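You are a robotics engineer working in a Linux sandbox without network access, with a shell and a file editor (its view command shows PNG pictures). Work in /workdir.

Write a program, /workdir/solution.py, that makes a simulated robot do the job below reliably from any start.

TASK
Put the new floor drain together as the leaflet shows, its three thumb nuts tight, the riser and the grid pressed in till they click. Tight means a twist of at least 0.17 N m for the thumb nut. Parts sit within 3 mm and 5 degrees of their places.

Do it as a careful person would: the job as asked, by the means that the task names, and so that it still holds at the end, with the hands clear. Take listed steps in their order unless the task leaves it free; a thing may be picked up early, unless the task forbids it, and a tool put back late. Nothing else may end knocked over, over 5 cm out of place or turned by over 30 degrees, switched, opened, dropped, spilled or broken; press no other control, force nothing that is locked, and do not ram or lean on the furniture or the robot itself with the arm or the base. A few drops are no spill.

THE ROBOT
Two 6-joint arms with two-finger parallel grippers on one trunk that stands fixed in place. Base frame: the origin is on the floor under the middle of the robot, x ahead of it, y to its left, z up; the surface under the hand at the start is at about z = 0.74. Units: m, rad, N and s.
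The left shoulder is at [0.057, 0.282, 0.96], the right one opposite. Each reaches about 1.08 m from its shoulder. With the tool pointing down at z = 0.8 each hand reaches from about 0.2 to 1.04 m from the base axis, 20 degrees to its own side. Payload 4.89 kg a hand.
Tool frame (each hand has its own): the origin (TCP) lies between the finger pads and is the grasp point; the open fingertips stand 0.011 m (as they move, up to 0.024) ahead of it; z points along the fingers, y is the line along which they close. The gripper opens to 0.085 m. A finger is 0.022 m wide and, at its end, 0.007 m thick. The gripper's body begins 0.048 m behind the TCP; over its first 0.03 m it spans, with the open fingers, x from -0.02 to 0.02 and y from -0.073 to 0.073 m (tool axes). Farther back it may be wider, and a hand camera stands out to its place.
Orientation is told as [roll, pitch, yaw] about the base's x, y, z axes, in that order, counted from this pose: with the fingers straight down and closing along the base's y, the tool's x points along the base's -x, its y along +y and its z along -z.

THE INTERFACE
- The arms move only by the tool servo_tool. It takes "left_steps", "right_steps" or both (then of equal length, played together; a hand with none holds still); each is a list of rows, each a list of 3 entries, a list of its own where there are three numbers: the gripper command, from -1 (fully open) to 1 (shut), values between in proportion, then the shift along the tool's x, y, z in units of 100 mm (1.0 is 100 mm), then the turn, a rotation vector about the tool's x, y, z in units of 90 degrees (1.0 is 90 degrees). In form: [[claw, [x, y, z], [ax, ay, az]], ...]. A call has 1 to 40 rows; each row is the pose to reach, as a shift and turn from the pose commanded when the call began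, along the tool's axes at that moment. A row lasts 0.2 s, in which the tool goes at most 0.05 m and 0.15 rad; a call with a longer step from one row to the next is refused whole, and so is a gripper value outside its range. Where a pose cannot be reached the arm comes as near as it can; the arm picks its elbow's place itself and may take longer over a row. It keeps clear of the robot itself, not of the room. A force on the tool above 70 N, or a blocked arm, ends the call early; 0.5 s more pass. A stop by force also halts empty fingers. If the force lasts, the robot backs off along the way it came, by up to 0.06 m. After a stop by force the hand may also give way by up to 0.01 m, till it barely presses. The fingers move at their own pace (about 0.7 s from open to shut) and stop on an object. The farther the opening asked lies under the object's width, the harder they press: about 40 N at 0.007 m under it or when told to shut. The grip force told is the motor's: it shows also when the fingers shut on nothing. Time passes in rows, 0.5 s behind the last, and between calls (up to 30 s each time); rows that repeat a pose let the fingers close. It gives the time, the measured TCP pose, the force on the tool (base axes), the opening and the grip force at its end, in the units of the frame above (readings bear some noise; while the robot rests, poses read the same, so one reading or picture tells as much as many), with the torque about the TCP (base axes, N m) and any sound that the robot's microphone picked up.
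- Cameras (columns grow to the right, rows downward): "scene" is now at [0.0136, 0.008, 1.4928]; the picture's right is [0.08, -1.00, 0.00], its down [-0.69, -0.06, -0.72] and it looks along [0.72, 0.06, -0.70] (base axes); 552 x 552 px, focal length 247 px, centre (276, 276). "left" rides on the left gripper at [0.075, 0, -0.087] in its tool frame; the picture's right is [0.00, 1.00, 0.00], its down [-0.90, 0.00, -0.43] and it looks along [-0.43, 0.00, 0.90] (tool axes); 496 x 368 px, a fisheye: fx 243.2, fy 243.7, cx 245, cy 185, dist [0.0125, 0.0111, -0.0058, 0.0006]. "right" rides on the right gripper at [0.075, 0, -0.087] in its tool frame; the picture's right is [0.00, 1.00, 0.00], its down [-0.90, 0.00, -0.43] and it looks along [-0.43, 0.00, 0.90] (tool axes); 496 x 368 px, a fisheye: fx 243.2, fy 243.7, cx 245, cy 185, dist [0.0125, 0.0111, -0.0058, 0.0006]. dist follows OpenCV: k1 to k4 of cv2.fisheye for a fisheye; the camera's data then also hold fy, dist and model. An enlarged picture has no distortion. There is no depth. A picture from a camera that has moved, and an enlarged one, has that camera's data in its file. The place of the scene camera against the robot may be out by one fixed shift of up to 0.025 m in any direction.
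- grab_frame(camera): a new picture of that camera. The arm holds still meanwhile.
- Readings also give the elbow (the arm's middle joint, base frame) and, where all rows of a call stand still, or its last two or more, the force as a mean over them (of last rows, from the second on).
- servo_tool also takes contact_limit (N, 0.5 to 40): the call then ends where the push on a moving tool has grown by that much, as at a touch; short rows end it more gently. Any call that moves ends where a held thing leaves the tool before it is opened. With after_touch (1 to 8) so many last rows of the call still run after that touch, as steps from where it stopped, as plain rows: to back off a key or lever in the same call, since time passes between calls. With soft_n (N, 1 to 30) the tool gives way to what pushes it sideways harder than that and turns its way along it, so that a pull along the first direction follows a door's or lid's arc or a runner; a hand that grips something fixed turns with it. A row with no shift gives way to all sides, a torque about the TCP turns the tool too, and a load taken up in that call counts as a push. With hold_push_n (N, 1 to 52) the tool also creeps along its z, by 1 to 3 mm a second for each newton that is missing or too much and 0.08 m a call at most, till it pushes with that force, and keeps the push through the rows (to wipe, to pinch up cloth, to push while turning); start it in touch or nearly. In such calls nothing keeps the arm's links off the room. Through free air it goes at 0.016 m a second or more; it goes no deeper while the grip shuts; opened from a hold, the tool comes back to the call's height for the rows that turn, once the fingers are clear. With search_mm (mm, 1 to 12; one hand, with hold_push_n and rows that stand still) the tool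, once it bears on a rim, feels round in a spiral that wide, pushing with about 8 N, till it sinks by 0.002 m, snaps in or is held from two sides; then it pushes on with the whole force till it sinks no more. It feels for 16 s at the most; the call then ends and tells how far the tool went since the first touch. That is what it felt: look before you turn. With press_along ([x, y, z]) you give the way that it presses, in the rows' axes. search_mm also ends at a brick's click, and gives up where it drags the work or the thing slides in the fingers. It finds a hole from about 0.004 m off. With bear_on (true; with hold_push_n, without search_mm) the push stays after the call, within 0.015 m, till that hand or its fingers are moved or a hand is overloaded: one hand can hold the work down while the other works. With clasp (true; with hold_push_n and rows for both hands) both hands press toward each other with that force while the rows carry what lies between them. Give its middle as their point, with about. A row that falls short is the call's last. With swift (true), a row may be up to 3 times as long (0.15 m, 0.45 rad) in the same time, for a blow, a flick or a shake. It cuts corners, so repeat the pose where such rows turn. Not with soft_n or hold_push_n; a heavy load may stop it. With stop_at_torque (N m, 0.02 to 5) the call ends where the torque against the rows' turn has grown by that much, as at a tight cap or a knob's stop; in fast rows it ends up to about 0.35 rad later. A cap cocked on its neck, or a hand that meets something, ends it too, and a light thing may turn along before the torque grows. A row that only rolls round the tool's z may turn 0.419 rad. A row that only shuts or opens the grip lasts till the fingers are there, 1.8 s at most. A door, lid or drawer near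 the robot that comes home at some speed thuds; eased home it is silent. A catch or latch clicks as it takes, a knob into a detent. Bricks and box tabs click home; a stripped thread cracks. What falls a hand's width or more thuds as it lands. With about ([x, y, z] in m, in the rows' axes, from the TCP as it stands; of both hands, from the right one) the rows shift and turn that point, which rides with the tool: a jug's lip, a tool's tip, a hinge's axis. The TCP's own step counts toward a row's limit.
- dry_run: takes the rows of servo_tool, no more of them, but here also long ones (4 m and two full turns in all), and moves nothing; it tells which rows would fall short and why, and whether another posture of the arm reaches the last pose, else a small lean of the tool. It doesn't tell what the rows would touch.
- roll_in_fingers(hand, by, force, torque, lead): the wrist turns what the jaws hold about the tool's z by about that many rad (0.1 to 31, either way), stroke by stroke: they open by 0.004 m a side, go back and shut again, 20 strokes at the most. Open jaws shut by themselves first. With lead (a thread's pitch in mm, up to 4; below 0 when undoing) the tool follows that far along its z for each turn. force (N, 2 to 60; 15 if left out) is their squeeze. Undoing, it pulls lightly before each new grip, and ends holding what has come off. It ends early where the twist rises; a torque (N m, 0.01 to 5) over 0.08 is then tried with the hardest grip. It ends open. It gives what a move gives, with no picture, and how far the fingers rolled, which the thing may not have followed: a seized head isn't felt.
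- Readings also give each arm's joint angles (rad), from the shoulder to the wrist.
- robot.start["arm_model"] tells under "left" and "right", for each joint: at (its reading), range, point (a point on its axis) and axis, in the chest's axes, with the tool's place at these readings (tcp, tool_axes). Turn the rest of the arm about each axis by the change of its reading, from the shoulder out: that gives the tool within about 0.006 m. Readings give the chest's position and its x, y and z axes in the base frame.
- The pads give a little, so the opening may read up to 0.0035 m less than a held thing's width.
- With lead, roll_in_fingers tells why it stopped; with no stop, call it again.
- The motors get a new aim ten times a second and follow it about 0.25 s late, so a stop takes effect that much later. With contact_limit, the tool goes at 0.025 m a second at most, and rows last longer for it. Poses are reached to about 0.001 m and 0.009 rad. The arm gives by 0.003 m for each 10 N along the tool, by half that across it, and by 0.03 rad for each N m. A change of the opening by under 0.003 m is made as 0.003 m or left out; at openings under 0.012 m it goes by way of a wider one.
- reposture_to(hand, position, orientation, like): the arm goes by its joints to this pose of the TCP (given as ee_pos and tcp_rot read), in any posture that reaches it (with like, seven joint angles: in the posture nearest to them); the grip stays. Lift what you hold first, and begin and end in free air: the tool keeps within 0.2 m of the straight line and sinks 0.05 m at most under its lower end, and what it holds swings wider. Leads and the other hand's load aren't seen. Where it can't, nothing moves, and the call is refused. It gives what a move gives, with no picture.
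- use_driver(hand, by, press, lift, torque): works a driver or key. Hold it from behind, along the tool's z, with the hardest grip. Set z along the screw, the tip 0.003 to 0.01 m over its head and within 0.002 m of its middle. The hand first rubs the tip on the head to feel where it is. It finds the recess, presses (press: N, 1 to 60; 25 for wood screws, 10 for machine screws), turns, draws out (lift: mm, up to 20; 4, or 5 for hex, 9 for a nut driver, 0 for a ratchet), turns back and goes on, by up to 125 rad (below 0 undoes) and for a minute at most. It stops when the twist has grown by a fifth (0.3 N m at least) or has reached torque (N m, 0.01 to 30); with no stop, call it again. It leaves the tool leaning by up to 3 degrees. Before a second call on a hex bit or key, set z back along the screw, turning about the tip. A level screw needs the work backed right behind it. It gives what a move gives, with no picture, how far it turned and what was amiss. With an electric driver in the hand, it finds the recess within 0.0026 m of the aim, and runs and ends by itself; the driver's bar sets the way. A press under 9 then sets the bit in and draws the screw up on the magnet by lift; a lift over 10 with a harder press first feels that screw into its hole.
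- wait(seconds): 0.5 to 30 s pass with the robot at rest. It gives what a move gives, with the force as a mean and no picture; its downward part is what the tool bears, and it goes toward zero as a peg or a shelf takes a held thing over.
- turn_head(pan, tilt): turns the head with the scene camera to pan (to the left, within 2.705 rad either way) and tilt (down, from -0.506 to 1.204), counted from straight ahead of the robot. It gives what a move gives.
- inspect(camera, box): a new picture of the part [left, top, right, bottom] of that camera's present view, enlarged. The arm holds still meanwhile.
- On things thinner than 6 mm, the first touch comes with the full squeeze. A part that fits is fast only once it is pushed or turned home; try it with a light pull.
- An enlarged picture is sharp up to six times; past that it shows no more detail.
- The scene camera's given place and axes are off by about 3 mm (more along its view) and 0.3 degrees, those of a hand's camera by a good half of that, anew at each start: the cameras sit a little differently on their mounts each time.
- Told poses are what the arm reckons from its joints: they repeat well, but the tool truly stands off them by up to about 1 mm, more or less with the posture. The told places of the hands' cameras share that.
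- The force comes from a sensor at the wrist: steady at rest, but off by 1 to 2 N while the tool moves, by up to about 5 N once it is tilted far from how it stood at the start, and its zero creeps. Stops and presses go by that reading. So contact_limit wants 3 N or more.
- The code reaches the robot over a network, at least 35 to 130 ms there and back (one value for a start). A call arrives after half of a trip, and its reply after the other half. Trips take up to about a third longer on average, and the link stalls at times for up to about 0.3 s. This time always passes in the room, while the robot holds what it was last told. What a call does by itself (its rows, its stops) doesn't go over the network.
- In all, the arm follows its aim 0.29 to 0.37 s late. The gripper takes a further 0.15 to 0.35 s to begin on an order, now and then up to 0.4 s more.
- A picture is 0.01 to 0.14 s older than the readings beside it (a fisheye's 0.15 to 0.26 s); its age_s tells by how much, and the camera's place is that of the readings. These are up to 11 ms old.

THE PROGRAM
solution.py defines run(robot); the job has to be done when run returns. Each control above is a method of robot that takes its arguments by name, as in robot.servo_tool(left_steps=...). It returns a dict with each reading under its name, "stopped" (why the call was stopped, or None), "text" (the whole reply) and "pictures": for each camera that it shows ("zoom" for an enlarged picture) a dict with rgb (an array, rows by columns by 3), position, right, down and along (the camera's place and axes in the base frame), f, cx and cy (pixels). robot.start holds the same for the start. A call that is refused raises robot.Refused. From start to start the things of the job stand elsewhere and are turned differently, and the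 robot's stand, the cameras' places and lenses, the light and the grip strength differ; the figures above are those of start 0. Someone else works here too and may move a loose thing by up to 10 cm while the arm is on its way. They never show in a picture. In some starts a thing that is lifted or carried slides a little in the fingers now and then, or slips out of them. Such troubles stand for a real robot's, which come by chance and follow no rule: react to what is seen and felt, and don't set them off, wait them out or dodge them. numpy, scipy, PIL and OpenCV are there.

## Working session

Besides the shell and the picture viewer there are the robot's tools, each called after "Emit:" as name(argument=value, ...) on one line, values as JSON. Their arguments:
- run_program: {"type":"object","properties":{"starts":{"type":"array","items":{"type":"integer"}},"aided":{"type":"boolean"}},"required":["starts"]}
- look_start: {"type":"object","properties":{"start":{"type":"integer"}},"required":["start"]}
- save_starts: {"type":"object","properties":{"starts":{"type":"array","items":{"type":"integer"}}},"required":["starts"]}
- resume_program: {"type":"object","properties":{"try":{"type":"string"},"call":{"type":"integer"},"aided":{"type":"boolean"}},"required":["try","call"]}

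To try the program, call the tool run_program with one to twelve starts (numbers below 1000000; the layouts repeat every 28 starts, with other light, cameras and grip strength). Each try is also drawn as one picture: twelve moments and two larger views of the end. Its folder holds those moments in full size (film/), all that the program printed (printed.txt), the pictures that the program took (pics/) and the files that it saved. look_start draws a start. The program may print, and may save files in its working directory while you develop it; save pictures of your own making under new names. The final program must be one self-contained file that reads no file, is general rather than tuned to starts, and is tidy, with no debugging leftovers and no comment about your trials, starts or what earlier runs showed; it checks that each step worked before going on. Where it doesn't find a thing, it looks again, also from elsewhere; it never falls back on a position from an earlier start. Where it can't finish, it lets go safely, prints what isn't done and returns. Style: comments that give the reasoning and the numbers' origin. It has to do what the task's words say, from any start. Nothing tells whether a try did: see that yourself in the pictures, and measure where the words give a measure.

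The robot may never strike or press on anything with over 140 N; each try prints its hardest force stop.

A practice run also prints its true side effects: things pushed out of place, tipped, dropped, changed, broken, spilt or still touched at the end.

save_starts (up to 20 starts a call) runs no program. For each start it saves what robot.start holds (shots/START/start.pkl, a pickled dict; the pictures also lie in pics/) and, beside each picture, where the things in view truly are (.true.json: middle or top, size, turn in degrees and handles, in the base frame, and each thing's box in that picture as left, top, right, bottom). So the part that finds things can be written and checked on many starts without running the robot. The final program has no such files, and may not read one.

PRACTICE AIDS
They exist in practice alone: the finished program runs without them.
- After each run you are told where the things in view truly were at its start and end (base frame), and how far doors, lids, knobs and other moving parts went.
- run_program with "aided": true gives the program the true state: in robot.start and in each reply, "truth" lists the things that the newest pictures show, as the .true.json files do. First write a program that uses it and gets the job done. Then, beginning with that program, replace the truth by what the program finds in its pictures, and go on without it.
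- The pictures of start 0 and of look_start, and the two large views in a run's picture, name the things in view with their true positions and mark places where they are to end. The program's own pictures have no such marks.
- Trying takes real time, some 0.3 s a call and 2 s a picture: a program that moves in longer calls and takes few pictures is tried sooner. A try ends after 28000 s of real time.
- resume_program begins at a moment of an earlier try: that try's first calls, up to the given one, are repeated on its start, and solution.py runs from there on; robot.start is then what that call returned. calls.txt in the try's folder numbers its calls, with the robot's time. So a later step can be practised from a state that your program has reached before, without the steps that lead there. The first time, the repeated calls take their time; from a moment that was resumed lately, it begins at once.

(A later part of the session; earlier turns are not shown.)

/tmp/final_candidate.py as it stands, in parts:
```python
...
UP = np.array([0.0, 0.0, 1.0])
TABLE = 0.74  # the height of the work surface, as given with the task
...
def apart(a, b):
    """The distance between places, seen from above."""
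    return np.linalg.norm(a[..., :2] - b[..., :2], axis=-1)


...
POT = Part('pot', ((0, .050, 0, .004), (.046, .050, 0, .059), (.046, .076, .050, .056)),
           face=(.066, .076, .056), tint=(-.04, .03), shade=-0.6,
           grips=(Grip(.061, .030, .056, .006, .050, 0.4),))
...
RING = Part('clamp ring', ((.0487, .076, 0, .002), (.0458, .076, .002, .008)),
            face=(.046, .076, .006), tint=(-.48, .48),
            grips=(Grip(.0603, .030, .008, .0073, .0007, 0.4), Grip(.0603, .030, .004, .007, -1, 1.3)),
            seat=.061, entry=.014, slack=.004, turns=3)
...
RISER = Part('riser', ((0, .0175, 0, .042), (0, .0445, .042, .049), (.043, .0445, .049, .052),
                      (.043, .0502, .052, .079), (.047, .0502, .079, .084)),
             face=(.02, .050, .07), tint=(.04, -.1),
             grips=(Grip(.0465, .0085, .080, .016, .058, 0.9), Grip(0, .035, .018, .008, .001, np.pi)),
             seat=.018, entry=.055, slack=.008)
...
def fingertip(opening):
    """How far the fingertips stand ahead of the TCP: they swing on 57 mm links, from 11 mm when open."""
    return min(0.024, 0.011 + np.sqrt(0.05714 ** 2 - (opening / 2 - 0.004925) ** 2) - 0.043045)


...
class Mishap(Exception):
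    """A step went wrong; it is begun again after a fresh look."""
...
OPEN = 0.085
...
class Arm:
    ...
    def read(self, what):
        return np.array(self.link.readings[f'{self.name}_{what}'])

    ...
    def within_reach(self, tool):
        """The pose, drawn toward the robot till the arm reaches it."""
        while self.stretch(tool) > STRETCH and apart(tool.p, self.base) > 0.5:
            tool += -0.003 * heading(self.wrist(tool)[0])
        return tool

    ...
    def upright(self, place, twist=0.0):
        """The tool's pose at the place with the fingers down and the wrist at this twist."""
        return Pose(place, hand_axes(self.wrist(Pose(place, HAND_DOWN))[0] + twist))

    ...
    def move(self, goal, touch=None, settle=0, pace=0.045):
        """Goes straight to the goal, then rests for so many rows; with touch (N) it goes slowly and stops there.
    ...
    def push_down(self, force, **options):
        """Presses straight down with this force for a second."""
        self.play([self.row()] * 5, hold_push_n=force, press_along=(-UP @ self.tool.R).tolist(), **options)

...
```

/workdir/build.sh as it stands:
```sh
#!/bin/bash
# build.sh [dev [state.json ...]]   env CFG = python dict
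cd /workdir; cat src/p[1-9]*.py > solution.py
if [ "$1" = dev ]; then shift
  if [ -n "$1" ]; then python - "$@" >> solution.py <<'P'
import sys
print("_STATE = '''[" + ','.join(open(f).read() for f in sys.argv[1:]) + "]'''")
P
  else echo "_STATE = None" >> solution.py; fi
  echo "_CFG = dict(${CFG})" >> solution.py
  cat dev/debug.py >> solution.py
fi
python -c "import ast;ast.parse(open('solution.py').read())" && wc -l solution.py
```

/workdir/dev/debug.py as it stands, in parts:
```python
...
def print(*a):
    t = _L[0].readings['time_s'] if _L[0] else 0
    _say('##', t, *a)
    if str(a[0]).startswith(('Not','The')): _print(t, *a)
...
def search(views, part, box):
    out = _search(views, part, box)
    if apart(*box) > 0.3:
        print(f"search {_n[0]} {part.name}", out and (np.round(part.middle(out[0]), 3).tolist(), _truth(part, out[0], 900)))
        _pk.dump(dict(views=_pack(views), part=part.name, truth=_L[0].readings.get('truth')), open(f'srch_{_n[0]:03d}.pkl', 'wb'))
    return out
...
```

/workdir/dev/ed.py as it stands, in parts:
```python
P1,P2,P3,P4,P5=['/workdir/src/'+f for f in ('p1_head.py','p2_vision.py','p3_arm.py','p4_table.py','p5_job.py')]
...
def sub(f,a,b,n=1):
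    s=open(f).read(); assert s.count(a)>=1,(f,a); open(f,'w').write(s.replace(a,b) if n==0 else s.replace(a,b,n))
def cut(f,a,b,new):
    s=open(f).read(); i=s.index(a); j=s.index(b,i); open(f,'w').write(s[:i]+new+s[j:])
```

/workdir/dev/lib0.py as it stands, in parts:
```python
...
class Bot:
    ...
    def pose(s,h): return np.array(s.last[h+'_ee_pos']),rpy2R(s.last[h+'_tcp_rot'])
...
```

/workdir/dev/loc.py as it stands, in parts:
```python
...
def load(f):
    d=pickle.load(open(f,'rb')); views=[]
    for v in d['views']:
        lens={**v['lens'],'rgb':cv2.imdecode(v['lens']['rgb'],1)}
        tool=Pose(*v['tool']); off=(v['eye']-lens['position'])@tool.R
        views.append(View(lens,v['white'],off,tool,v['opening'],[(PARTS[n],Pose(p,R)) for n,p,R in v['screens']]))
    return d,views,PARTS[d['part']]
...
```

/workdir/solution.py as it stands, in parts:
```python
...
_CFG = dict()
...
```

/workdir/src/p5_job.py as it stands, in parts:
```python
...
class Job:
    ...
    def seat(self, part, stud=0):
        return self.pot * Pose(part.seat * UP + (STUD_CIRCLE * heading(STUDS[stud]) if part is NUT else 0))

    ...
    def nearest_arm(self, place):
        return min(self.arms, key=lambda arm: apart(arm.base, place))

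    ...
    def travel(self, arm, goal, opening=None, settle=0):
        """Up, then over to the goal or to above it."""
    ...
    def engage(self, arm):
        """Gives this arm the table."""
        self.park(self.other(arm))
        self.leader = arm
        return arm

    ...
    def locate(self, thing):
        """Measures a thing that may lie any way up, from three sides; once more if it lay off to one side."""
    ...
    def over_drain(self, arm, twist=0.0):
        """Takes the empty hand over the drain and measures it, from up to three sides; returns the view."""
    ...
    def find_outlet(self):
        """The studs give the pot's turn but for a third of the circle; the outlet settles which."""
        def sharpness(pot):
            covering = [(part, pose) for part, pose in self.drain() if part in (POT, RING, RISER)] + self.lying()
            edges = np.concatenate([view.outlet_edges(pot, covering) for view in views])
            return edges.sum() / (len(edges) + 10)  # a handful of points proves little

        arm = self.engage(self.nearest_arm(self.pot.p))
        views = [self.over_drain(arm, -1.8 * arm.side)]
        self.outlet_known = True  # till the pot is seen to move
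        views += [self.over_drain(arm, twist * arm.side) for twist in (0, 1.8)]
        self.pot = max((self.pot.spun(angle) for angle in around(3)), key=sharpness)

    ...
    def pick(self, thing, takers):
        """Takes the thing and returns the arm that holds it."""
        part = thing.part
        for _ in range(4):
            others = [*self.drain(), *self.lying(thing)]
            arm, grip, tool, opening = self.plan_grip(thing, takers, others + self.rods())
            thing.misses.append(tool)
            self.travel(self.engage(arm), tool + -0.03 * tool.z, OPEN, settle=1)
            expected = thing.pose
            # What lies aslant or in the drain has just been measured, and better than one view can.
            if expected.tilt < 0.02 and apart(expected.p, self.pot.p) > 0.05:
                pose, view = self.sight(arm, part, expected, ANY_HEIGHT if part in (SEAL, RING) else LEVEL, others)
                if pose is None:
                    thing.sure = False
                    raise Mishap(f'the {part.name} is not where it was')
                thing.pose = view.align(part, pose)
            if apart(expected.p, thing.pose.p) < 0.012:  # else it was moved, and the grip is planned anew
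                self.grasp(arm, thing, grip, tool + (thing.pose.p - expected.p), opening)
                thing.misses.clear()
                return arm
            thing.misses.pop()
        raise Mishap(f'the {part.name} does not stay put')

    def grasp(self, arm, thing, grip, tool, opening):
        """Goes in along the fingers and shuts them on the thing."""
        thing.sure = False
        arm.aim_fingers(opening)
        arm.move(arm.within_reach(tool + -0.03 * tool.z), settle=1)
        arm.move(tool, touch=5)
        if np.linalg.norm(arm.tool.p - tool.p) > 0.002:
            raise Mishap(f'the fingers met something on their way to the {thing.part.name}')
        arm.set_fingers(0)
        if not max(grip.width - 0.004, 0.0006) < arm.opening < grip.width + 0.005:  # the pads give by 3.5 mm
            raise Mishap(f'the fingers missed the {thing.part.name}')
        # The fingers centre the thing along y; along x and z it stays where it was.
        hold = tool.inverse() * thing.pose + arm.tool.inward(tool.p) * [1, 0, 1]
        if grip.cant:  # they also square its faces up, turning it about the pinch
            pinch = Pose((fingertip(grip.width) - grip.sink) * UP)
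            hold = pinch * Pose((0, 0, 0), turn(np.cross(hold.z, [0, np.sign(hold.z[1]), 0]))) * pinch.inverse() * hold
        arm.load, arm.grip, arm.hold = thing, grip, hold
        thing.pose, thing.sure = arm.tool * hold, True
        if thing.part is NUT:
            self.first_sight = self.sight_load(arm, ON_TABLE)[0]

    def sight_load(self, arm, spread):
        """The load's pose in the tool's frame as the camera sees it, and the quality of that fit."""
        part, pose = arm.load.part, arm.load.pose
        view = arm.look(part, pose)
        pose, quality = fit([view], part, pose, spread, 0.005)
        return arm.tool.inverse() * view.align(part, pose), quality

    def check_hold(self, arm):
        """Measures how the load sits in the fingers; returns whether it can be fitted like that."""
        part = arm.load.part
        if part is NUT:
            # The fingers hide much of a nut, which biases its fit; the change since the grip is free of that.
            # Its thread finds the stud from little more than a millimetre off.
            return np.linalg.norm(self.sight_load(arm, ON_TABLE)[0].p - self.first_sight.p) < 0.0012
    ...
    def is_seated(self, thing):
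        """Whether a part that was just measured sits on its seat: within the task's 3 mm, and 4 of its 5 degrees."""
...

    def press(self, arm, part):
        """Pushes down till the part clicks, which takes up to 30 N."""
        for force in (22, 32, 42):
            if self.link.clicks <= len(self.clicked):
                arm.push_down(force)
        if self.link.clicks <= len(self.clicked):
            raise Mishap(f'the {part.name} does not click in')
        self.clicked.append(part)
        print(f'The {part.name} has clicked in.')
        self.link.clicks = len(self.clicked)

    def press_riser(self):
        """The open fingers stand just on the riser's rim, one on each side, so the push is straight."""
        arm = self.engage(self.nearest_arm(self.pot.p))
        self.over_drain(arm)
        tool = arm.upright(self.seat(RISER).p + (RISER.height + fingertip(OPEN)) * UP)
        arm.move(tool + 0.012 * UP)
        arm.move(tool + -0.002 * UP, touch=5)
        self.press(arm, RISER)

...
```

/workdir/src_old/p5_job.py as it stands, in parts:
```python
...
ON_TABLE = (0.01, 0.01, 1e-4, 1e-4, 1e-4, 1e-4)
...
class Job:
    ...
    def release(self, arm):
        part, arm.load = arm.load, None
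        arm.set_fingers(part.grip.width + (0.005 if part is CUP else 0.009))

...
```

```bash
cd /workdir && grep -h "discern.*clamp ring" runs/04[58]*/log.txt runs/05[01]*/log.txt | sed -e 's/^## //; s/cpu.*//' | awk '{print $7, $8,$9,$10,$11,$12,$13,$14,$15,$16,$17,$18,$19}' | cut -c1-100 | sort -k3 | awk '{print}' | head -70; grep -h "discern.*seal" runs/04[58]*/log.txt runs/05[01]*/log.txt | grep -o "tilt=[0-9.]*\|tilt [0-9]*" | sort | uniq -c
```

```text
mid=[0.9198, 0.0308, 0.744] tilt=0.0 err [-0.2 -0.2 0. ] tilt 0 yaw -160.0
mid=[0.9197, 0.0307, 0.744] tilt=0.0 err [-0.3 -0.3 0. ] tilt 0 yaw -160.0
mid=[0.7374, 0.2692, 0.7555] tilt=0.0 err [ 0.4 0.2 -0.5] tilt 0 yaw -89.0
mid=[0.7643, -0.016, 0.8038] tilt=0.0 err [ 0.3 0. -1.2] tilt 0 yaw -86.0
mid=[0.806, -0.0487, 0.8041] tilt=0.0 err [-0. 0.3 -0.9] tilt 0 yaw -84.0 
mid=[0.7961, 0.0922, 0.8042] tilt=0.0 err [ 0.1 0.2 -0.8] tilt 0 yaw -154.0
mid=[0.8338, 0.0275, 0.8042] tilt=0.0 err [-0.2 0.5 -0.8] tilt 0 yaw -105.0 
mid=[0.8327, 0.0302, 0.8042] tilt=0.0 err [-0.3 0.2 -0.8] tilt 0 yaw -106.0 
mid=[0.8217, 0.051, 0.8042] tilt=0.0 err [-0.3 1. -0.8] tilt 0 yaw -90.0 
mid=[0.784, -0.1075, 0.8042] tilt=0.0 err [-1. -0.5 -0.8] tilt 0 yaw -110.0 
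mid=[0.8063, -0.0491, 0.8043] tilt=0.0 err [ 0.3 -0.1 -0.7] tilt 0 yaw -83.0
mid=[0.8003, -0.0929, 0.8043] tilt=0.0 err [ 0.3 -0.9 -0.7] tilt 0 yaw 29.0
mid=[0.729, -0.0159, 0.8043] tilt=0.0 err [-0. 0.1 -0.7] tilt 0 yaw -101.0 
mid=[0.6756, -0.0853, 0.8043] tilt=0.0 err [-0.4 -0.3 -0.7] tilt 0 yaw -121.0 
mid=[0.7265, 0.1067, 0.8044] tilt=0.0 err [ 0.5 0.7 -0.6] tilt 0 yaw -94.0
mid=[0.7329, 0.0357, 0.8044] tilt=0.0 err [-0.1 -0.3 -0.6] tilt 0 yaw -92.0 
mid=[0.8019, -0.0779, 0.8044] tilt=0.0 err [-0.1 1.1 -0.6] tilt 0 yaw -84.0 
mid=[0.7297, -0.0147, 0.8044] tilt=0.0 err [-0.3 -0.7 -0.6] tilt 0 yaw -102.0 
mid=[0.8071, 0.0611, 0.8045] tilt=0.0 err [ 0.1 0.1 -0.5] tilt 0 yaw -85.0
mid=[0.8456, 0.0197, 0.8045] tilt=0.0 err [-0.4 0.7 -0.5] tilt 0 yaw -100.0 
mid=[0.7401, 0.034, 0.8046] tilt=0.0 err [ 0.1 0. -0.4] tilt 0 yaw -95.0
mid=[0.7667, -0.0163, 0.8046] tilt=0.0 err [ 0.7 -0.3 -0.4] tilt 0 yaw -86.0
mid=[0.758, -0.0602, 0.8046] tilt=0.0 err [-0. -1.2 -0.4] tilt 0 yaw -90.0 
mid=[0.8018, -0.0804, 0.8046] tilt=0.0 err [-0.2 0.6 -0.4] tilt 0 yaw -84.0 
mid=[0.7631, 0.0374, 0.8047] tilt=0.0 err [ 0.1 0.4 -0.3] tilt 0 yaw -55.0
mid=[0.8079, 0.0911, 0.8047] tilt=0.0 err [-0.1 0.1 -1.3] tilt 1 yaw -153.0 
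mid=[0.7571, 0.0399, 0.8047] tilt=0.0 err [-0.9 -0.1 -0.3] tilt 0 yaw -90.0 
mid=[0.7845, 0.0833, 0.8048] tilt=0.0 err [ 0.5 0.3 -1.2] tilt 1 yaw -90.0
mid=[0.7699, 0.0863, 0.804] tilt=0.0 err [-0.1 1.3 -1. ] tilt 0 yaw -168.0
mid=[0.7627, 0.0377, 0.804] tilt=0.0 err [-0.3 -0.3 -1. ] tilt 0 yaw -175.0
mid=[0.8089, 0.0637, 0.8051] tilt=0.0 err [ 0.9 0.7 -0.9] tilt 1 yaw -85.0
mid=[0.7637, 0.0376, 0.8052] tilt=0.0 err [ 0.7 0.6 -0.8] tilt 1 yaw -55.0
mid=[0.8788, -0.2501, 0.8054] tilt=0.0 err [-1.2 -0.1 -1.6] tilt 2 yaw -91.0 
mid=[0.6618, 0.0085, 0.8056] tilt=0.0 err [-0.2 0.5 -0.4] tilt 1 yaw -90.0 
mid=[0.7706, 0.0857, 0.8057] tilt=0.0 err [ 0.6 -0.3 -1.3] tilt 2 yaw -48.0
mid=[0.7972, -0.09, 0.8058] tilt=0.0 err [ 0.2 -0. -1.2] tilt 1 yaw 29.0
mid=[0.7588, -0.0589, 0.8066] tilt=0.0 err [ 0.8 0.1 -0.4] tilt 1 yaw -90.0
mid=[0.7848, 0.0836, 0.8066] tilt=0.0 err [-0.2 0.6 -1.4] tilt 1 yaw -90.0 
mid=[0.8444, 0.0179, 0.807] tilt=0.0 err [-0.6 -1.1 -0. ] tilt 1 yaw -100.0
mid=[0.8213, 0.0483, 0.8081] tilt=1.7 err [ 0.3 0.3 -0.9] tilt 2 yaw -90.0
mid=[0.7263, -0.314, 0.8081] tilt=4.0 err [-0.7 -0. -0.9] tilt 4 yaw -84.0 
mid=[0.7404, -0.3097, 0.8093] tilt=1.2 err [-0.6 0.3 -0.7] tilt 1 yaw -75.0 
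     31 tilt 0
      4 tilt 1
      3 tilt 169
      1 tilt 179
     35 tilt=0.0
      1 tilt=1.4
      1 tilt=1.6
      1 tilt=10.2
      1 tilt=10.7
```

```bash
cd /workdir && sed -n 120,175p dev/debug.py; ls runs/051_start225/state*; python - <<'P'
import re,glob,collections,numpy as np
W=collections.defaultdict(list)
for f in glob.glob('runs/051*/log.txt')+glob.glob('runs/048*/log.txt'):
    part=None; idle=None
    for l in open(f):
        m=re.search(r'>> \d+ pick (.*)',l)
        if m: part=m.group(1).strip()
        m=re.search(r'F=\[(.*?)\]',l)
        if not m: continue
        fz=float(m.group(1).split(',')[2])
        if 'travel<pick' in l: idle=fz
        if 'carry<_dropcarry<line_up' in l and idle is not None: W[part].append(idle-fz)
for k,v in W.items(): print(k,len(v),np.round(np.percentile(v,[0,5,50,95,100]),2))
P
```

```text
    _t0 = robot.start['time_s']
    if _STATE:
        robot.start['pictures'] = {h: robot.grab_frame(camera=h)['pictures'][h] for h in ('left', 'right')}
        robot.start.update({k: v for k, v in robot.wait(seconds=0.5).items() if k != 'pictures'})
    _init(self, robot)
    _rng[0] = np.random.default_rng(_CFG.get('seed'))
    if _STATE:
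        st = min(_js.loads(_STATE, object_hook=_dec), key=lambda s: abs(s.get('time', 0) - _t0)); st.pop('time', 0)
        for a, d in zip(self.arms, st.pop('arms')): vars(a).update(d)
        _n[0] = st.pop('n') + 3; self.link.clicks = st.pop('clicks')
        st['leader'] = self.arms[st.get('leader', 0)]; vars(self).update(st)
        if self.wary: self.free_hands()
        else: _skip.append(None)
Job.__init__ = _resumed
# rehearsed drops: the fingers open once per part, low over the table or near the drain
_rng = [None]; _dropped = []
_carry = Job.carry
def _dropcarry(self, arm, goal, settle=0):
    part = arm.load.part; rng = _rng[0]
    if _CFG.get('lose') and part is NUT and self.fitted.count(NUT) == _CFG['lose']:
        arm.move(arm.tool + 0.12 * UP); arm.move(Pose([0.42, arm.side * 0.3, 0.9], arm.tool.R)); print('REHEARSED LOSS')
        arm.set_fingers(arm.grip.width + 0.01); arm.set_fingers(0)
    if settle and part.name in _CFG.get('drop', '') and _dropped.count(part) < (3 if part is NUT else _CFG.get('times', 1)) and (_CFG.get('again') or _dropped[-1:] != [arm.load]):
        _dropped.extend([part, arm.load])
        if rng.random() < _CFG.get('low', 0.3):
            arm.move(arm.tool + 0.02 * UP); where = 'low'
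        else:
            _carry(self, arm, goal, settle)
            seat = self.plan_fit(arm, self._stud); share = rng.uniform(-0.6, 1)
            top = self.above(arm, seat); way = top.p - arm.tool.p; way[2] = 0
            if np.linalg.norm(way) < 0.02: way = 0.04 * unit((top * arm.hold).p * [1, 1, 0] - self.pot.p * [1, 1, 0] + 1e-6) * -1
            arm.move(arm.within_reach(top + (share - 1) * way)); where = f'near {apart(arm.load.pose.p, self.pot.p):.3f}'
        print('REHEARSED DROP', part.name, where)
        arm.set_fingers(arm.grip.width + 0.005); arm.move(self.above(arm, arm.tool + 0.03 * UP)); arm.load and None
        arm.set_fingers(0)
    return _carry(self, arm, goal, settle)
Job.carry = _dropcarry
_lineup = Job.line_up
def _lu(self, arm, stud): self._stud = stud; return _lineup(self, arm, stud)
Job.line_up = _lu
_todo = Job.to_do
def _until(self):
    steps = _todo(self)
    if _CFG.get('until') and not any(_CFG['until'] in name for name, _ in steps): return []
    return steps
Job.to_do = _until
_run = run
def run(robot):
    try: _run(robot)
    except Exception:
        _say(_tb.format_exc()); _print(_tb.format_exc()[-200:])
runs/051_start225/state_040.json
runs/051_start225/state_093.json
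runs/051_start225/state_120.json
runs/051_start225/state_187.json
runs/051_start225/state_210.json
runs/051_start225/state_228.json
runs/051_start225/state_260.json
runs/051_start225/state_264.json
runs/051_start225/state_282.json
runs/051_start225/state_324.json
runs/051_start225/state_344.json
runs/051_start225/state_364.json
runs/051_start225/state_384.json
runs/051_start225/state_404.json
trap cup 157 [-0.6  -0.4   0.6   1.32  1.9 ]
seal 107 [-0.6 -0.4  0.3  1.1  1.5]
clamp ring 168 [-38.6    0.13   1.     2.23   4.  ]
thumb nut 464 [-0.7  -0.08  0.6   1.3   1.8 ]
riser 117 [0.2  0.5  1.3  1.92 2.8 ]
sieve 104 [-0.5  -0.28  0.25  0.9   1.5 ]
grid 129 [-1.   -0.36  0.4   1.2   1.8 ]
```

```bash
cd /workdir && python - <<'P'
exec(open('/workdir/dev/ed.py').read())
sub(P5,'''        arm.move(arm.within_reach(tool + -0.03 * tool.z), settle=1)
        arm.move(tool, touch=5)
''','''        arm.move(arm.within_reach(tool + -0.03 * tool.z), settle=3)
        idle = arm.read('wrist_force')[2]
        arm.move(tool, touch=5)
''')
sub(P5,'''            self.first_sight = self.sight_load(arm, ON_TABLE)[0]

''','''            self.first_sight = self.sight_load(arm, ON_TABLE)[0]
        if thing in self.loose and apart(thing.pose.p, self.pot.p) < POT.radius:
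            self.lift_off(arm, idle)

    def lift_off(self, arm, idle):
        """Lifts a part off the drain; one that is caught, so that the drain comes along, is put back."""
        thing, level = arm.load, arm.tool
        arm.move(arm.within_reach(level + 0.02 * UP), settle=3)
        if idle - arm.read('wrist_force')[2] > 2:  # no loose part weighs over 1 N; the pot adds 2.3 N
            arm.move(level)
            arm.release()
            thing.sure = False
            raise Mishap(f'the {thing.part.name} is caught in the drain')

''')
sub(P5,'''        for _ in range(4):
            if self.is_seated(thing):
''','''        for _ in range(4):
            if part is RING:
                self.settle_ring(thing)
            if self.is_seated(thing):
''')
sub(P5,'''    def press(self, arm, part):
''','''    def bear_on_rim(self, arm, rim, twist=0.0):
        """Stands the open fingers on a rim of about their span, one on each side, so that a push is straight."""
        tool = arm.upright(rim + fingertip(OPEN) * UP, twist)
        self.travel(arm, tool, OPEN)
        arm.move(tool + 0.012 * UP)
        arm.move(tool + -0.002 * UP, touch=5)

    def settle_ring(self, thing):
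        """Pushes the ring down if it has canted and stuck on the studs, whose tops are 14 mm above its seat."""
        if apart(thing.pose.p, self.pot.p) < 0.005 and 0.0015 < thing.pose.p[2] - TABLE - RING.seat < 0.01:
            arm = self.engage(self.nearest_arm(self.pot.p))
            for twist in (0, np.pi / 2):  # crosswise, so that the high side is met
                self.bear_on_rim(arm, thing.pose.p + RING.height * UP, twist)
                arm.push_down(12)
            self.locate(thing)

    def press(self, arm, part):
''')
cut(P5,'''        """The open fingers stand just on the riser's rim''','''        self.press(arm, RISER)''','''        arm = self.engage(self.nearest_arm(self.pot.p))
        self.over_drain(arm)
        self.bear_on_rim(arm, self.seat(RISER).p + RISER.height * UP)
''')
P
grep -n -A8 "def press_riser" src/p5_job.py; cat dev/ed.py
python - <<'P'
import json
s=json.load(open('/workdir/runs/051_start225/state_120.json'))
for t in s['loose']:
    if t['T'][0]['part']=='clamp ring':
        t['T'][1]['P'][0]=[0.8215,0.047,0.801]; t['T'][2]=False
s['time']=264; s['n']=145
print(s.keys())
json.dump(s,open('/workdir/dev/st225.json','w'))
P
grep -n "^13[6-9]\|^14[0-6]" runs/051_start225/calls.txt | cut -c1-100
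```

```text
666:    def press_riser(self):
667-        arm = self.engage(self.nearest_arm(self.pot.p))
668-        self.over_drain(arm)
669-        self.bear_on_rim(arm, self.seat(RISER).p + RISER.height * UP)
670-        self.press(arm, RISER)
671-
672-    def fit_grid(self):
673-        thing = self.find_loose(GRID)[0]
674-        arm = self.bring(thing)
P1,P2,P3,P4,P5=['/workdir/src/'+f for f in ('p1_head.py','p2_vision.py','p3_arm.py','p4_table.py','p5_job.py')]
DBG='/workdir/dev/debug.py'
def sub(f,a,b,n=1):
    s=open(f).read(); assert s.count(a)>=1,(f,a); open(f,'w').write(s.replace(a,b) if n==0 else s.replace(a,b,n))
def cut(f,a,b,new):
    s=open(f).read(); i=s.index(a); j=s.index(b,i); open(f,'w').write(s[:i]+new+s[j:])
dict_keys(['pot', 'leaflet', 'loose', 'rests', 'room', 'surveys', 'searches', 'drags', 'calibrated', 'outlet_known', 'wary', 'fitted', 'lifts', 'tight', 'clicked', 'first_sight', '_stud', 'arms', 'time', 'n', 'leader', 'clicks'])
136:136 247.0 s servo_tool
137:137 248.4 s servo_tool
138:138 249.4 s servo_tool
139:139 253.2 s servo_tool
140:140 253.3 s inspect
141:141 258.5 s servo_tool
142:142 260.3 s servo_tool
143:143 260.4 s inspect
144:144 264.0 s servo_tool
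145:145 264.2 s inspect
146:146 272.0 s servo_tool
```

```bash
cd /workdir && cat >> dev/debug.py <<'P'
_settle = Job.settle_ring
def _nosettle(self, thing):
    if _CFG.get('nosettle') and not getattr(self, '_skipped', 0): self._skipped = 1; return
    return _settle(self, thing)
Job.settle_ring = _nosettle
P
CFG="nosettle=1, until='start a thumb'" ./build.sh dev dev/st225.json
```

```text
2033 solution.py
```

Emit:
resume_program(try="051_start225", call=145, aided=true)

```text
start 225: the program ran to its end; ended at 481 s after 124 calls; force stops 0; side effects: none; picture: runs/052_start225/film.png
truly, at the start (base frame, m): drain pot middle [0.863, 0.062, 0.777], turned -90.0 degrees; trap cup middle [1.04, 0.004, 0.762], turned -44.0 degrees; flange seal middle [0.928, -0.163, 0.754], turned -97.0 degrees; clamp ring middle [0.902, 0.372, 0.756], turned -64.0 degrees; hair sieve middle [1.078, 0.265, 0.754], turned -14.0 degrees; thumb nut middle [0.942, 0.175, 0.748], turned -96.0 degrees; thumb nut middle [0.808, 0.199, 0.748], turned 2.0 degrees; thumb nut middle [0.722, 0.132, 0.748], turned -173.0 degrees; drain riser middle [0.759, -0.166, 0.782], turned 114.0 degrees; drain grid middle [0.86, -0.368, 0.748], turned 120.0 degrees
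truly, at the end (base frame, m): drain pot middle [0.815, 0.054, 0.777], turned -116.0 degrees; trap cup middle [0.805, 0.059, 0.766], turned -24.0 degrees; clamp ring middle [0.805, 0.059, 0.805], turned -115.0 degrees; hair sieve middle [1.078, 0.265, 0.754], turned -14.0 degrees; thumb nut middle [0.809, -0.005, 0.821], turned 119.0 degrees; thumb nut middle [0.858, 0.095, 0.821], turned -113.0 degrees; thumb nut middle [0.747, 0.087, 0.821], turned 45.0 degrees; drain riser middle [0.759, -0.166, 0.782], turned 114.0 degrees; drain grid middle [0.86, -0.368, 0.748], turned 120.0 degrees; ring rest middle [0.902, 0.374, 0.746], turned -64.0 degrees
480.8 The drain is put together.
```

```bash
cd /workdir && head -75 runs/052_start225/log.txt | cut -c1-200
```

```text
149 t=269.1 l travel<hover<locate p=[0.8183, 0.0275, 0.9099] r=[0.0, 0.0, 1.4] F=[-0.1, 0.6, 0.0] Mz=-0.01 w=0.0851 g=0.0   
150 inspect left locate<work<_run_code
151 t=274.5 l travel<hover<locate p=[0.8279, 0.0595, 0.9102] r=[0.0, 0.0, -1.45] F=[0.4, 0.2, 0.4] Mz=-0.02 w=0.0851 g=0.0   
152 t=276.3 l travel<hover<locate p=[0.8296, 0.0649, 0.9101] r=[0.0, 0.0, -2.0] F=[0.1, 0.2, 0.1] Mz=-0.01 w=0.0851 g=0.1   
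153 inspect left locate<work<_run_code
154 t=280.0 l travel<hover<locate p=[0.8023, 0.0533, 0.9099] r=[0.0, -0.0, -0.3] F=[0.6, 0.7, 0.1] Mz=-0.02 w=0.0851 g=0.1   
155 inspect left locate<work<_run_code
## 280.0 discern 155 clamp ring q=0.67 mid=[0.8215, 0.0479, 0.8076] tilt=0.0 err [ 0.5 -0.1 -1.4] tilt 2 yaw -90.0 cpu=9.8
   pins yaw=0.6 turned=0.6 k=1.05
## 280.0 >> 155 fit_part clamp ring
## 280.0 >> 155 start_nut
## 280.0 >> 155 pick thumb nut
   plan left 0 slant 0.00 lean 0.00 twist -0.02
156 t=292.7 l travel<pick<bring p=[0.7188, 0.1229, 0.868] r=[-0.01, -0.0, -0.26] F=[0.2, -0.1, 0.3] Mz=0.0 w=0.0851 g=0.0   
157 inspect left sight<pick<bring
   fit thumb nut q=0.88 p=[0.7221, 0.1328, 0.7399] moved(tool)=[-1.  10.4  0. ] tilt=0.0 err [0.1 0.8 0.4] tilt 0 yaw -173.0
158 t=294.8 l grasp<pick<bring p=[0.7219, 0.1331, 0.7988] r=[0.0, 0.0, -0.26] F=[0.2, 0.4, 0.0] Mz=0.0 w=0.0403 g=0.1   
159 t=296.7 l grasp<pick<bring p=[0.7222, 0.1331, 0.7691] r=[0.0, 0.0, -0.26] F=[0.2, 0.1, 0.3] Mz=0.01 w=0.0403 g=0.0 {'contact_limit': 5}  
160 t=298.3 l set_fingers<grasp<pick p=[0.7222, 0.1331, 0.769] r=[0.0, 0.0, -0.26] F=[-0.2, 0.1, 0.3] Mz=0.01 w=0.0236 g=42.0   
161 inspect left sight_load<grasp<pick
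   fit thumb nut q=0.74 p=[0.7226, 0.1329, 0.7399] moved(tool)=[-0.6 -0.1 -0. ] tilt=0.2 err [ 0.6  0.9 -0.6] tilt 0 yaw -173.0
162 t=300.0 l carry<_dropcarry<line_up p=[0.7213, 0.1333, 0.8745] r=[0.0, 0.0, -0.26] F=[0.7, 0.3, -0.3] Mz=-0.02 w=0.0236 g=41.9   
163 t=304.8 l carry<_dropcarry<line_up p=[0.7582, 0.0466, 0.8733] r=[0.0, -0.0, 2.35] F=[0.2, 0.8, -0.2] Mz=-0.01 w=0.0236 g=41.9   
164 inspect left sight_load<check_hold<line_up
   fit thumb nut q=0.74 p=[0.7567, 0.0468, 0.8442] moved(tool)=[-1.1  0.9  0. ] tilt=0.2 err [-0.2 -0.2 -0.3] tilt 1 yaw -23.0
165 inspect left sight<sight_drain<line_up
   fit clamp ring q=0.68 p=[0.8212, 0.0476, 0.8028] moved(tool)=[-0.7 -0.1 -2. ] tilt=0.0 err [ 0.2 -0.4 -2.2] tilt 2 yaw -90.0
   pins yaw=0.7 turned=0.8 k=2.21
166 t=306.4 l travel<lower<bring p=[0.7573, 0.0465, 0.875] r=[-0.0, 0.0, 2.2] F=[-0.2, 0.1, -0.4] Mz=-0.02 w=0.0236 g=41.8   
167 t=308.0 l lower<bring<start_nut p=[0.7568, 0.0478, 0.8514] r=[-0.0, 0.0, 2.19] F=[0.1, 0.1, -0.1] Mz=0.0 w=0.0236 g=42.2   
168 t=309.4 l lower<bring<start_nut p=[0.7574, 0.0465, 0.8431] r=[0.0, 0.0, 2.19] F=[-0.2, 0.2, 1.4] Mz=0.01 w=0.0236 g=42.0 {'contact_limit': 4} STOP stopped in row 1 (left hand): the force on the to
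169 t=313.8 l roll<catch_thread<lower p=[0.7572, 0.047, 0.8426] r=[0.0, -0.0, -3.07] F=[-0.7, 0.3, 0.3] Mz=0.01 w=0.0236 g=26.2 {'stop_at_torque': 0.06}  
170 t=315.4 l catch_thread<lower<bring p=[0.7572, 0.047, 0.846] r=[0.01, -0.01, -3.06] F=[0.3, 0.1, -1.7] Mz=0.0 w=0.0236 g=25.7   
171 t=316.4 l catch_thread<lower<bring p=[0.7572, 0.0468, 0.8437] r=[0.01, 0.0, -3.07] F=[-1.1, 0.2, 0.1] Mz=0.01 w=0.0236 g=26.0   
172 t=320.6 l roll<start_nut<work p=[0.7568, 0.0466, 0.8429] r=[0.0, 0.0, 2.44] F=[0.1, 0.0, -0.1] Mz=-0.01 w=0.0334 g=0.1   
173 t=326.0 l roll<start_nut<work p=[0.7574, 0.0462, 0.8423] r=[0.0, 0.0, -3.07] F=[0.0, -0.3, 0.3] Mz=0.01 w=0.0239 g=24.5 {'stop_at_torque': 0.06}  
174 t=327.4 l set_fingers<start_nut<work p=[0.7573, 0.0462, 0.8423] r=[0.0, 0.0, -3.07] F=[-0.2, 0.3, 0.2] Mz=-0.01 w=0.0338 g=0.0   
175 t=328.4 l travel<hover<over_drain p=[0.7574, 0.0462, 0.8681] r=[0.0, 0.0, -3.07] F=[0.2, 0.6, 0.2] Mz=-0.02 w=0.0338 g=0.1   
176 t=333.3 l travel<hover<over_drain p=[0.8024, 0.0538, 0.9098] r=[0.0, 0.0, -0.3] F=[-0.3, 0.0, -0.2] Mz=-0.01 w=0.0851 g=0.0   
177 inspect left sight<sight_drain<over_drain
   fit clamp ring q=0.80 p=[0.8203, 0.0438, 0.8025] moved(tool)=[-0.3 -3.9  0.3] tilt=0.0 err [ 0.3  0.8 -0.5] tilt 2 yaw -92.0
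   pins yaw=-1.9 turned=-2.6 k=1.84
   pins yaw=-1.3 turned=0.6 k=0.50
178 inspect left sight_nut<start_nut<work
   fit thumb nut q=0.83 p=[0.7559, 0.0462, 0.8133] moved(tool)=[0.6 0.8 1.2] tilt=0.0 err [-0.1  0.2  0.8] tilt 0 yaw 69.0
## 333.3 >> 178 start_nut
## 333.3 >> 178 pick thumb nut
   plan left 0 slant 0.00 lean 0.00 twist -0.66
179 t=336.3 l travel<pick<bring p=[0.8019, 0.188, 0.8678] r=[-0.0, 0.0, -0.78] F=[-0.2, 0.0, 0.4] Mz=0.0 w=0.0851 g=0.1   
180 inspect left sight<pick<bring
   fit thumb nut q=0.12 p=[0.8003, 0.1857, 0.74] moved(tool)=[ 0.1 -2.9  0. ] tilt=0.0 err [ -7.7 -13.3   0.5] tilt 0 yaw 2.0
181 grab_frame left sight<pick<bring
182 inspect left sight<pick<bring
   fit thumb nut q=0.88 p=[0.8081, 0.1989, 0.7397] moved(tool)=[-1.6  0.2  0.3] tilt=0.0 err [ 0.1 -0.1  0.2] tilt 0 yaw 2.0
   plan left 0 slant 0.00 lean 0.00 twist -0.15
183 t=339.6 l travel<pick<bring p=[0.808, 0.1987, 0.8682] r=[-0.0, 0.0, -0.27] F=[0.2, 0.3, 0.2] Mz=-0.01 w=0.0851 g=0.2   
184 inspect left sight<pick<bring
   fit thumb nut q=0.88 p=[0.808, 0.1989, 0.7397] moved(tool)=[0.  0.1 0. ] tilt=0.0 err [ 0.  -0.1  0.2] tilt 0 yaw 2.0
185 t=341.5 l grasp<pick<bring p=[0.8082, 0.1989, 0.7989] r=[-0.0, -0.0, -0.26] F=[0.3, 0.3, 0.7] Mz=0.0 w=0.0403 g=0.1   
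186 t=343.5 l grasp<pick<bring p=[0.8084, 0.1993, 0.7686] r=[0.01, 0.0, -0.26] F=[0.1, 0.6, 0.5] Mz=0.0 w=0.0403 g=0.0 {'contact_limit': 5}  
187 t=345.1 l set_fingers<grasp<pick p=[0.8083, 0.1993, 0.7686] r=[0.01, 0.0, -0.26] F=[-0.1, 0.5, 0.4] Mz=0.01 w=0.0232 g=42.0   
188 inspect left sight_load<grasp<pick
   fit thumb nut q=0.73 p=[0.8089, 0.1994, 0.7397] moved(tool)=[-0.8  0.  -0. ] tilt=0.5 err [ 0.9  0.3 -0.8] tilt 1 yaw 2.0
189 t=346.5 l carry<_dropcarry<line_up p=[0.8084, 0.1992, 0.7889] r=[0.01, 0.0, -0.26] F=[0.4, 0.0, 0.5] Mz=-0.02 w=0.0232 g=42.0   
190 t=349.9 l carry<_dropcarry<line_up p=[0.8393, 0.1506, 0.7884] r=[-0.0, -0.0, 1.52] F=[0.4, 0.2, -0.4] Mz=-0.01 w=0.0232 g=41.8   
191 t=350.9 l carry<_dropcarry<line_up p=[0.8391, 0.1507, 0.8157] r=[0.0, -0.0, 1.53] F=[-0.1, 0.0, -0.4] Mz=-0.02 w=0.0232 g=41.5   
192 t=352.1 l carry<_dropcarry<line_up p=[0.8427, 0.1462, 0.8143] r=[0.0, -0.0, 1.68] F=[0.2, 0.4, -0.5] Mz=-0.01 w=0.0232 g=42.1   
193 t=353.2 l carry<_dropcarry<line_up p=[0.8417, 0.1471, 0.8733] r=[0.0, -0.0, 1.68] F=[-0.1, 0.5, -0.1] Mz=-0.02 w=0.0232 g=41.9   
194 t=355.2 l carry<_dropcarry<line_up p=[0.8535, 0.1277, 0.8738] r=[0.0, 0.0, 2.34] F=[0.4, 0.2, -0.3] Mz=-0.02 w=0.0232 g=41.6   
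195 inspect left sight_load<check_hold<line_up
   fit thumb nut q=0.73 p=[0.852, 0.1278, 0.8449] moved(tool)=[-1.4  0.9 -0. ] tilt=0.3 err [-1.   0.8 -0.6] tilt 0 yaw 151.0
196 inspect left sight<sight_drain<line_up
   fit clamp ring q=0.63 p=[0.8201, 0.0429, 0.8019] moved(tool)=[0.5 0.7 0.6] tilt=0.0 err [ 0.1 -0.1 -1.1] tilt 2 yaw -92.0
   pins yaw=-2.4 turned=-1.0 k=2.02
   pins yaw=-1.4 turned=1.0 k=0.37
```

```bash
cd /workdir && cat >> dev/debug.py <<'P'
_seated = Job.is_seated
def _notseated(self, thing):
    if _CFG.get('nosettle') and not getattr(self, '_skipped2', 0): self._skipped2 = 1; return False
    return _seated(self, thing)
Job.is_seated = _notseated
P
CFG="nosettle=1, until='clamp ring'" ./build.sh dev dev/st225.json
```

```text
2038 solution.py
```

Emit:
resume_program(try="051_start225", call=145, aided=true)

```text
start 225: the program ran to its end; ended at 378 s after 55 calls; force stops 0; side effects: none; picture: runs/053_start225/film.png
truly, at the start (base frame, m): drain pot middle [0.863, 0.062, 0.777], turned -90.0 degrees; trap cup middle [1.04, 0.004, 0.762], turned -44.0 degrees; flange seal middle [0.928, -0.163, 0.754], turned -97.0 degrees; clamp ring middle [0.902, 0.372, 0.756], turned -64.0 degrees; hair sieve middle [1.078, 0.265, 0.754], turned -14.0 degrees; thumb nut middle [0.942, 0.175, 0.748], turned -96.0 degrees; thumb nut middle [0.808, 0.199, 0.748], turned 2.0 degrees; thumb nut middle [0.722, 0.132, 0.748], turned -173.0 degrees; drain riser middle [0.759, -0.166, 0.782], turned 114.0 degrees; drain grid middle [0.86, -0.368, 0.748], turned 120.0 degrees
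truly, at the end (base frame, m): drain pot middle [0.833, 0.048, 0.777], turned -91.0 degrees; trap cup middle [0.822, 0.047, 0.766], turned 0.0 degrees; clamp ring middle [0.822, 0.048, 0.805], turned -90.0 degrees; hair sieve middle [1.078, 0.265, 0.754], turned -14.0 degrees; thumb nut middle [0.942, 0.175, 0.748], turned -96.0 degrees; thumb nut middle [0.808, 0.199, 0.748], turned 2.0 degrees; thumb nut middle [0.722, 0.132, 0.748], turned -173.0 degrees; drain riser middle [0.759, -0.166, 0.782], turned 114.0 degrees; drain grid middle [0.86, -0.368, 0.748], turned 120.0 degrees; ring rest middle [0.902, 0.374, 0.746], turned -64.0 degrees
378.0 The drain is put together.
```

```bash
cd /workdir && tail -n +8 runs/053_start225/log.txt | cut -c1-190 | grep -v "travel<hover\|inspect"
```

```text
## 280.0 discern 155 clamp ring q=0.68 mid=[0.8215, 0.048, 0.8074] tilt=0.0 err [ 0.5 -0.  -1.6] tilt 2 yaw -90.0 cpu=11.4
   pins yaw=0.2 turned=0.2 k=1.00
## 280.0 >> 155 fit_part clamp ring
## 280.0 >> 155 pick clamp ring
   plan right 0 slant 0.00 lean 0.00 twist -0.33
156 t=296.3 l travel<park<engage p=[0.5496, 0.4196, 1.0007] r=[-0.0, 0.0, -0.0] F=[0.3, 0.2, -0.1] Mz=-0.01 w=0.0851 g=0.0   
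157 t=299.7 r travel<pick<bring p=[0.8211, -0.0121, 0.868] r=[-0.0, 0.0, 0.01] F=[-0.5, -0.1, 0.0] Mz=0.0 w=0.0847 g=0.2   
158 t=301.3 r grasp<pick<bring p=[0.8222, -0.0127, 0.8582] r=[0.01, 0.0, 0.0] F=[-0.1, 0.1, 0.5] Mz=0.01 w=0.046 g=0.0   
159 t=303.3 r grasp<pick<bring p=[0.8219, -0.0127, 0.828] r=[-0.0, -0.0, 0.0] F=[-0.1, 0.3, 0.1] Mz=0.01 w=0.046 g=0.1 {'contact_limit': 5}  
160 t=305.0 r set_fingers<grasp<pick p=[0.8219, -0.0127, 0.8283] r=[-0.0, 0.0, 0.0] F=[-0.3, 0.0, 0.6] Mz=0.04 w=0.0312 g=41.6   
161 t=306.6 r lift_off<grasp<pick p=[0.8215, -0.0126, 0.8483] r=[-0.01, 0.0, 0.0] F=[-0.4, 0.3, -3.4] Mz=0.0 w=0.0312 g=41.6   
162 t=307.6 r lift_off<grasp<pick p=[0.8222, -0.0124, 0.8283] r=[0.0, 0.0, 0.0] F=[-1.2, 0.1, -0.6] Mz=0.03 w=0.0312 g=42.0   
163 t=309.0 r set_fingers<release<lift_off p=[0.8222, -0.0125, 0.8284] r=[0.0, 0.0, 0.0] F=[-0.2, 0.2, 0.3] Mz=0.01 w=0.0391 g=0.0   
## 309.0 Looking afresh: the clamp ring is caught in the drain.
## 309.0 >> 163 free_hands
164 t=310.4 r travel<park<free_hands p=[0.8218, -0.0123, 0.9232] r=[0.0, 0.0, 0.0] F=[0.0, 0.1, -0.2] Mz=0.0 w=0.0391 g=0.1   
165 t=313.7 r travel<park<free_hands p=[0.5498, -0.4195, 1.0] r=[-0.0, -0.0, 0.0] F=[0.0, 0.5, 0.1] Mz=0.0 w=0.0851 g=0.1   
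## 313.7 >> 165 survey
166 t=316.6 l travel<survey<work p=[0.7607, 0.1414, 1.1801] r=[0.0, -0.0, 0.0] F=[0.6, 0.2, 0.4] Mz=-0.01 w=0.0851 g=0.0   
167 t=319.4 r travel<survey<work p=[0.7595, -0.1402, 1.1798] r=[-0.0, -0.0, 0.0] F=[-0.7, -0.1, 0.1] Mz=0.0 w=0.0851 g=0.1   
168 grab_frame left survey<work<_run_code
169 t=320.9 l survey<work<_run_code p=[0.7806, 0.1403, 1.1801] r=[0.0, -0.22, -0.0] F=[0.1, 0.5, 0.9] Mz=-0.04 w=0.0851 g=0.0   
170 grab_frame left survey<work<_run_code
171 grab_frame right survey<work<_run_code
172 t=322.6 r survey<work<_run_code p=[0.7805, -0.1406, 1.18] r=[0.0, -0.22, 0.0] F=[-0.5, 0.4, -1.2] Mz=-0.02 w=0.0851 g=0.1   
173 grab_frame right survey<work<_run_code
pot [0.822, 0.047, 0.74] [('clamp ring', [0.822, 0.048, 0.804]), ('thumb nut', [0.802, 0.188, 0.74]), ('thumb nut', [0.938, 0.175, 0.74]), ('thumb nut', [0.718, 0.123, 0.74]), ('riser', [0.7
174 t=327.1 r travel<park<engage p=[0.5486, -0.4191, 1.0001] r=[0.0, -0.0, -0.0] F=[0.1, 0.5, 0.1] Mz=0.0 w=0.0851 g=0.1   
## 341.3 discern 181 clamp ring q=0.75 mid=[0.8222, 0.0479, 0.808] tilt=0.0 err [ 0.2 -0.1 -1. ] tilt 2 yaw -90.0 cpu=2.4
   pins yaw=-0.6 turned=-0.6 k=1.28
## 341.3 >> 181 fit_part clamp ring
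182 t=345.3 l travel<bear_on_rim<settle_ring p=[0.8223, 0.0486, 0.8682] r=[-0.0, 0.0, -0.29] F=[0.4, 0.3, 0.5] Mz=0.0 w=0.0851 g=0.0   
183 t=346.3 l bear_on_rim<settle_ring<_nosettle p=[0.8218, 0.0476, 0.8352] r=[0.0, 0.0, -0.3] F=[-0.2, 0.4, 0.8] Mz=-0.01 w=0.0851 g=0.2   
184 t=347.7 l bear_on_rim<settle_ring<_nosettle p=[0.8232, 0.0478, 0.8215] r=[0.0, -0.0, -0.29] F=[-0.2, 0.2, 0.2] Mz=-0.01 w=0.0851 g=0.2 {'contact_limit': 5}  
185 t=349.4 l push_down<settle_ring<_nosettle p=[0.8232, 0.0477, 0.8205] r=[0.0, -0.0, -0.29] F=[-3.0, 1.7, 13.0] Mz=-0.01 w=0.0855 g=1.0 {'hold_push_n': 12}  
186 t=350.6 l travel<bear_on_rim<settle_ring p=[0.823, 0.0479, 0.8612] r=[0.0, -0.0, -0.29] F=[0.0, -0.1, -0.1] Mz=-0.03 w=0.0851 g=0.0   
187 t=351.6 l travel<bear_on_rim<settle_ring p=[0.823, 0.0477, 0.8686] r=[0.0, -0.0, -0.29] F=[0.1, 0.0, 0.2] Mz=-0.03 w=0.0851 g=0.0   
188 t=354.8 l travel<bear_on_rim<settle_ring p=[0.8226, 0.0475, 0.8684] r=[0.0, -0.0, 1.28] F=[0.8, 0.1, 0.0] Mz=-0.02 w=0.0851 g=0.2   
189 t=355.8 l bear_on_rim<settle_ring<_nosettle p=[0.8216, 0.0478, 0.8349] r=[0.0, 0.0, 1.27] F=[0.1, 0.3, 0.0] Mz=0.0 w=0.0851 g=0.2   
190 t=357.2 l bear_on_rim<settle_ring<_nosettle p=[0.8222, 0.0479, 0.8208] r=[0.0, 0.0, 1.27] F=[0.3, 1.1, 0.5] Mz=0.01 w=0.0851 g=0.0 {'contact_limit': 5}  
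191 t=359.0 l push_down<settle_ring<_nosettle p=[0.8226, 0.0477, 0.8204] r=[0.0, -0.0, 1.27] F=[-2.2, 1.8, 11.5] Mz=-0.01 w=0.0855 g=1.1 {'hold_push_n': 12}  
## 372.4 discern 199 clamp ring q=0.87 mid=[0.8222, 0.048, 0.8042] tilt=0.0 err [ 0.2  0.  -0.8] tilt 0 yaw -90.0 cpu=2.3
   pins yaw=-0.4 turned=-0.4 k=1.23
200 t=378.0 l travel<park<work p=[0.5494, 0.4198, 1.0007] r=[-0.0, 0.0, 0.0] F=[-0.2, 0.3, 0.5] Mz=-0.01 w=0.0851 g=0.1   
## 378.0 The drain is put together.
```

```bash
cd /workdir && for s in 224 226 227 228 229 230 231 232 233 242 243; do echo "== $s: $(grep -c set_down runs/051_start$s/log.txt) $(grep -h '>> .* set_down' runs/051_start$s/log.txt | wc -l)"; grep -h "Looking afresh\|tight, at" runs/051_start$s/log.txt | sed -e 's/A thumb nut is tight, at//' | tr '\n' ' ' | cut -c1-400; echo; done; W=130 ./sm 051_start229 | sed -n 1,40p
```

```text
== 224: 6 1
## 317.1 Looking afresh: the fingers missed the thumb nut. ## 351.6 Looking afresh: the thumb nut is not where it was last seen. ## 518.8  0.26 N m. ## 590.8  0.26 N m. ## 664.7  0.29 N m. 

== 226: 6 1
## 442.9  0.26 N m. ## 513.5  0.31 N m. ## 582.1  0.27 N m. 

== 227: 6 1
## 423.8  0.28 N m. ## 497.3  0.31 N m. ## 570.1  0.30 N m. 

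== 228: 0 0
## 69.7 Looking afresh: the fingers missed the trap cup. ## 454.6  0.26 N m. ## 525.8  0.26 N m. ## 596.3  0.26 N m. 

== 229: 40 5
## 226.1 Looking afresh: the fingers missed the thumb nut. ## 261.0 Looking afresh: the thumb nut is not where it was last seen. ## 675.2  0.27 N m. ## 748.0  0.26 N m. ## 822.6  0.31 N m. 

== 230: 6 1
## 450.5  0.27 N m. ## 522.2  0.29 N m. ## 589.9  0.26 N m. 

== 231: 34 4
## 171.6 Looking afresh: the clamp ring slipped out of the fingers. ## 553.1  0.29 N m. ## 624.0  0.29 N m. ## 693.4  0.31 N m. 

== 232: 22 3
## 456.9  0.26 N m. ## 527.3  0.28 N m. ## 596.0  0.26 N m. 

== 233: 6 1
## 447.0  0.30 N m. ## 519.7  0.27 N m. ## 588.0  0.27 N m. 

== 242: 0 0
## 93.8 Looking afresh: the trap cup slipped out of the fingers. ## 429.7  0.27 N m. ## 501.8  0.29 N m. ## 573.3  0.28 N m. 

== 243: 6 1
## 411.8  0.27 N m. ## 481.0  0.27 N m. ## 551.2  0.28 N m. 


69 outlet -9 -99.0  plan l0 0.0/0.0
114 d55 cup q=0.87 [0.843,0.016,0.766] tilt=0.0 err [-0.5 -1.2 0.9] tilt 0  plan r0 0.0/0.0
164 d82 seal q=0.88 [0.843,0.016,0.799] tilt=0.0 err [-0.4 -1.3 1. ] tilt 0  plan l0 0.0/0.0
209 d109 ring q=0.81 [0.844,0.017,0.807] tilt=0.0 err [-0.6 -1.1 -0. ] tilt 1  plan r0 0.0/0.0
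226 LA: the fingers missed the nut.
261 d134 nut q=0.00 [0.694,-0.004,0.752] tilt=90.0 err [-63.5 67.1 4. ] tilt 0
261 LA: the nut is not where it was last seen.
298 d151 nut q=0.88 [0.756,-0.072,0.748] tilt=0.0 err [-1.3 -0.1 0.5] tilt 0  plan r0 0.0/0.0  plan l0 0.0/0.0  plan r0 0.0/0.0  plan l0 0.0/0.0  plan l0 0.0/0.0  plan l0 0.0/0.0  plan l0 0.0/0.0  plan l0 0.0/0.0
675 A nut is tight,at 0.27 N m.
748 A nut is tight,at 0.26 N m.
822 A nut is tight,at 0.31 N m.  plan l0 0.0/0.0  plan r0 0.0/0.0
900 d453 riser q=0.64 [0.830,0.018,0.801] tilt=0.0 err [-1.1 -1. 0.3] tilt 0
928 The riser has clicked in.  plan l0 0.0/0.0
970 d486 sieve q=0.66 [0.831,0.018,0.820] tilt=0.0 err [-0.8 -1. 0.6] tilt 0  plan r0 0.0/0.0
988 bars 80.5 err [-0.4 0. -0.7] tilt 0
1006 bars 71.0 err [-0.5 -0.7 -1.1] tilt 0
1015 The grid has clicked in.
1022 The drain is put together.
```

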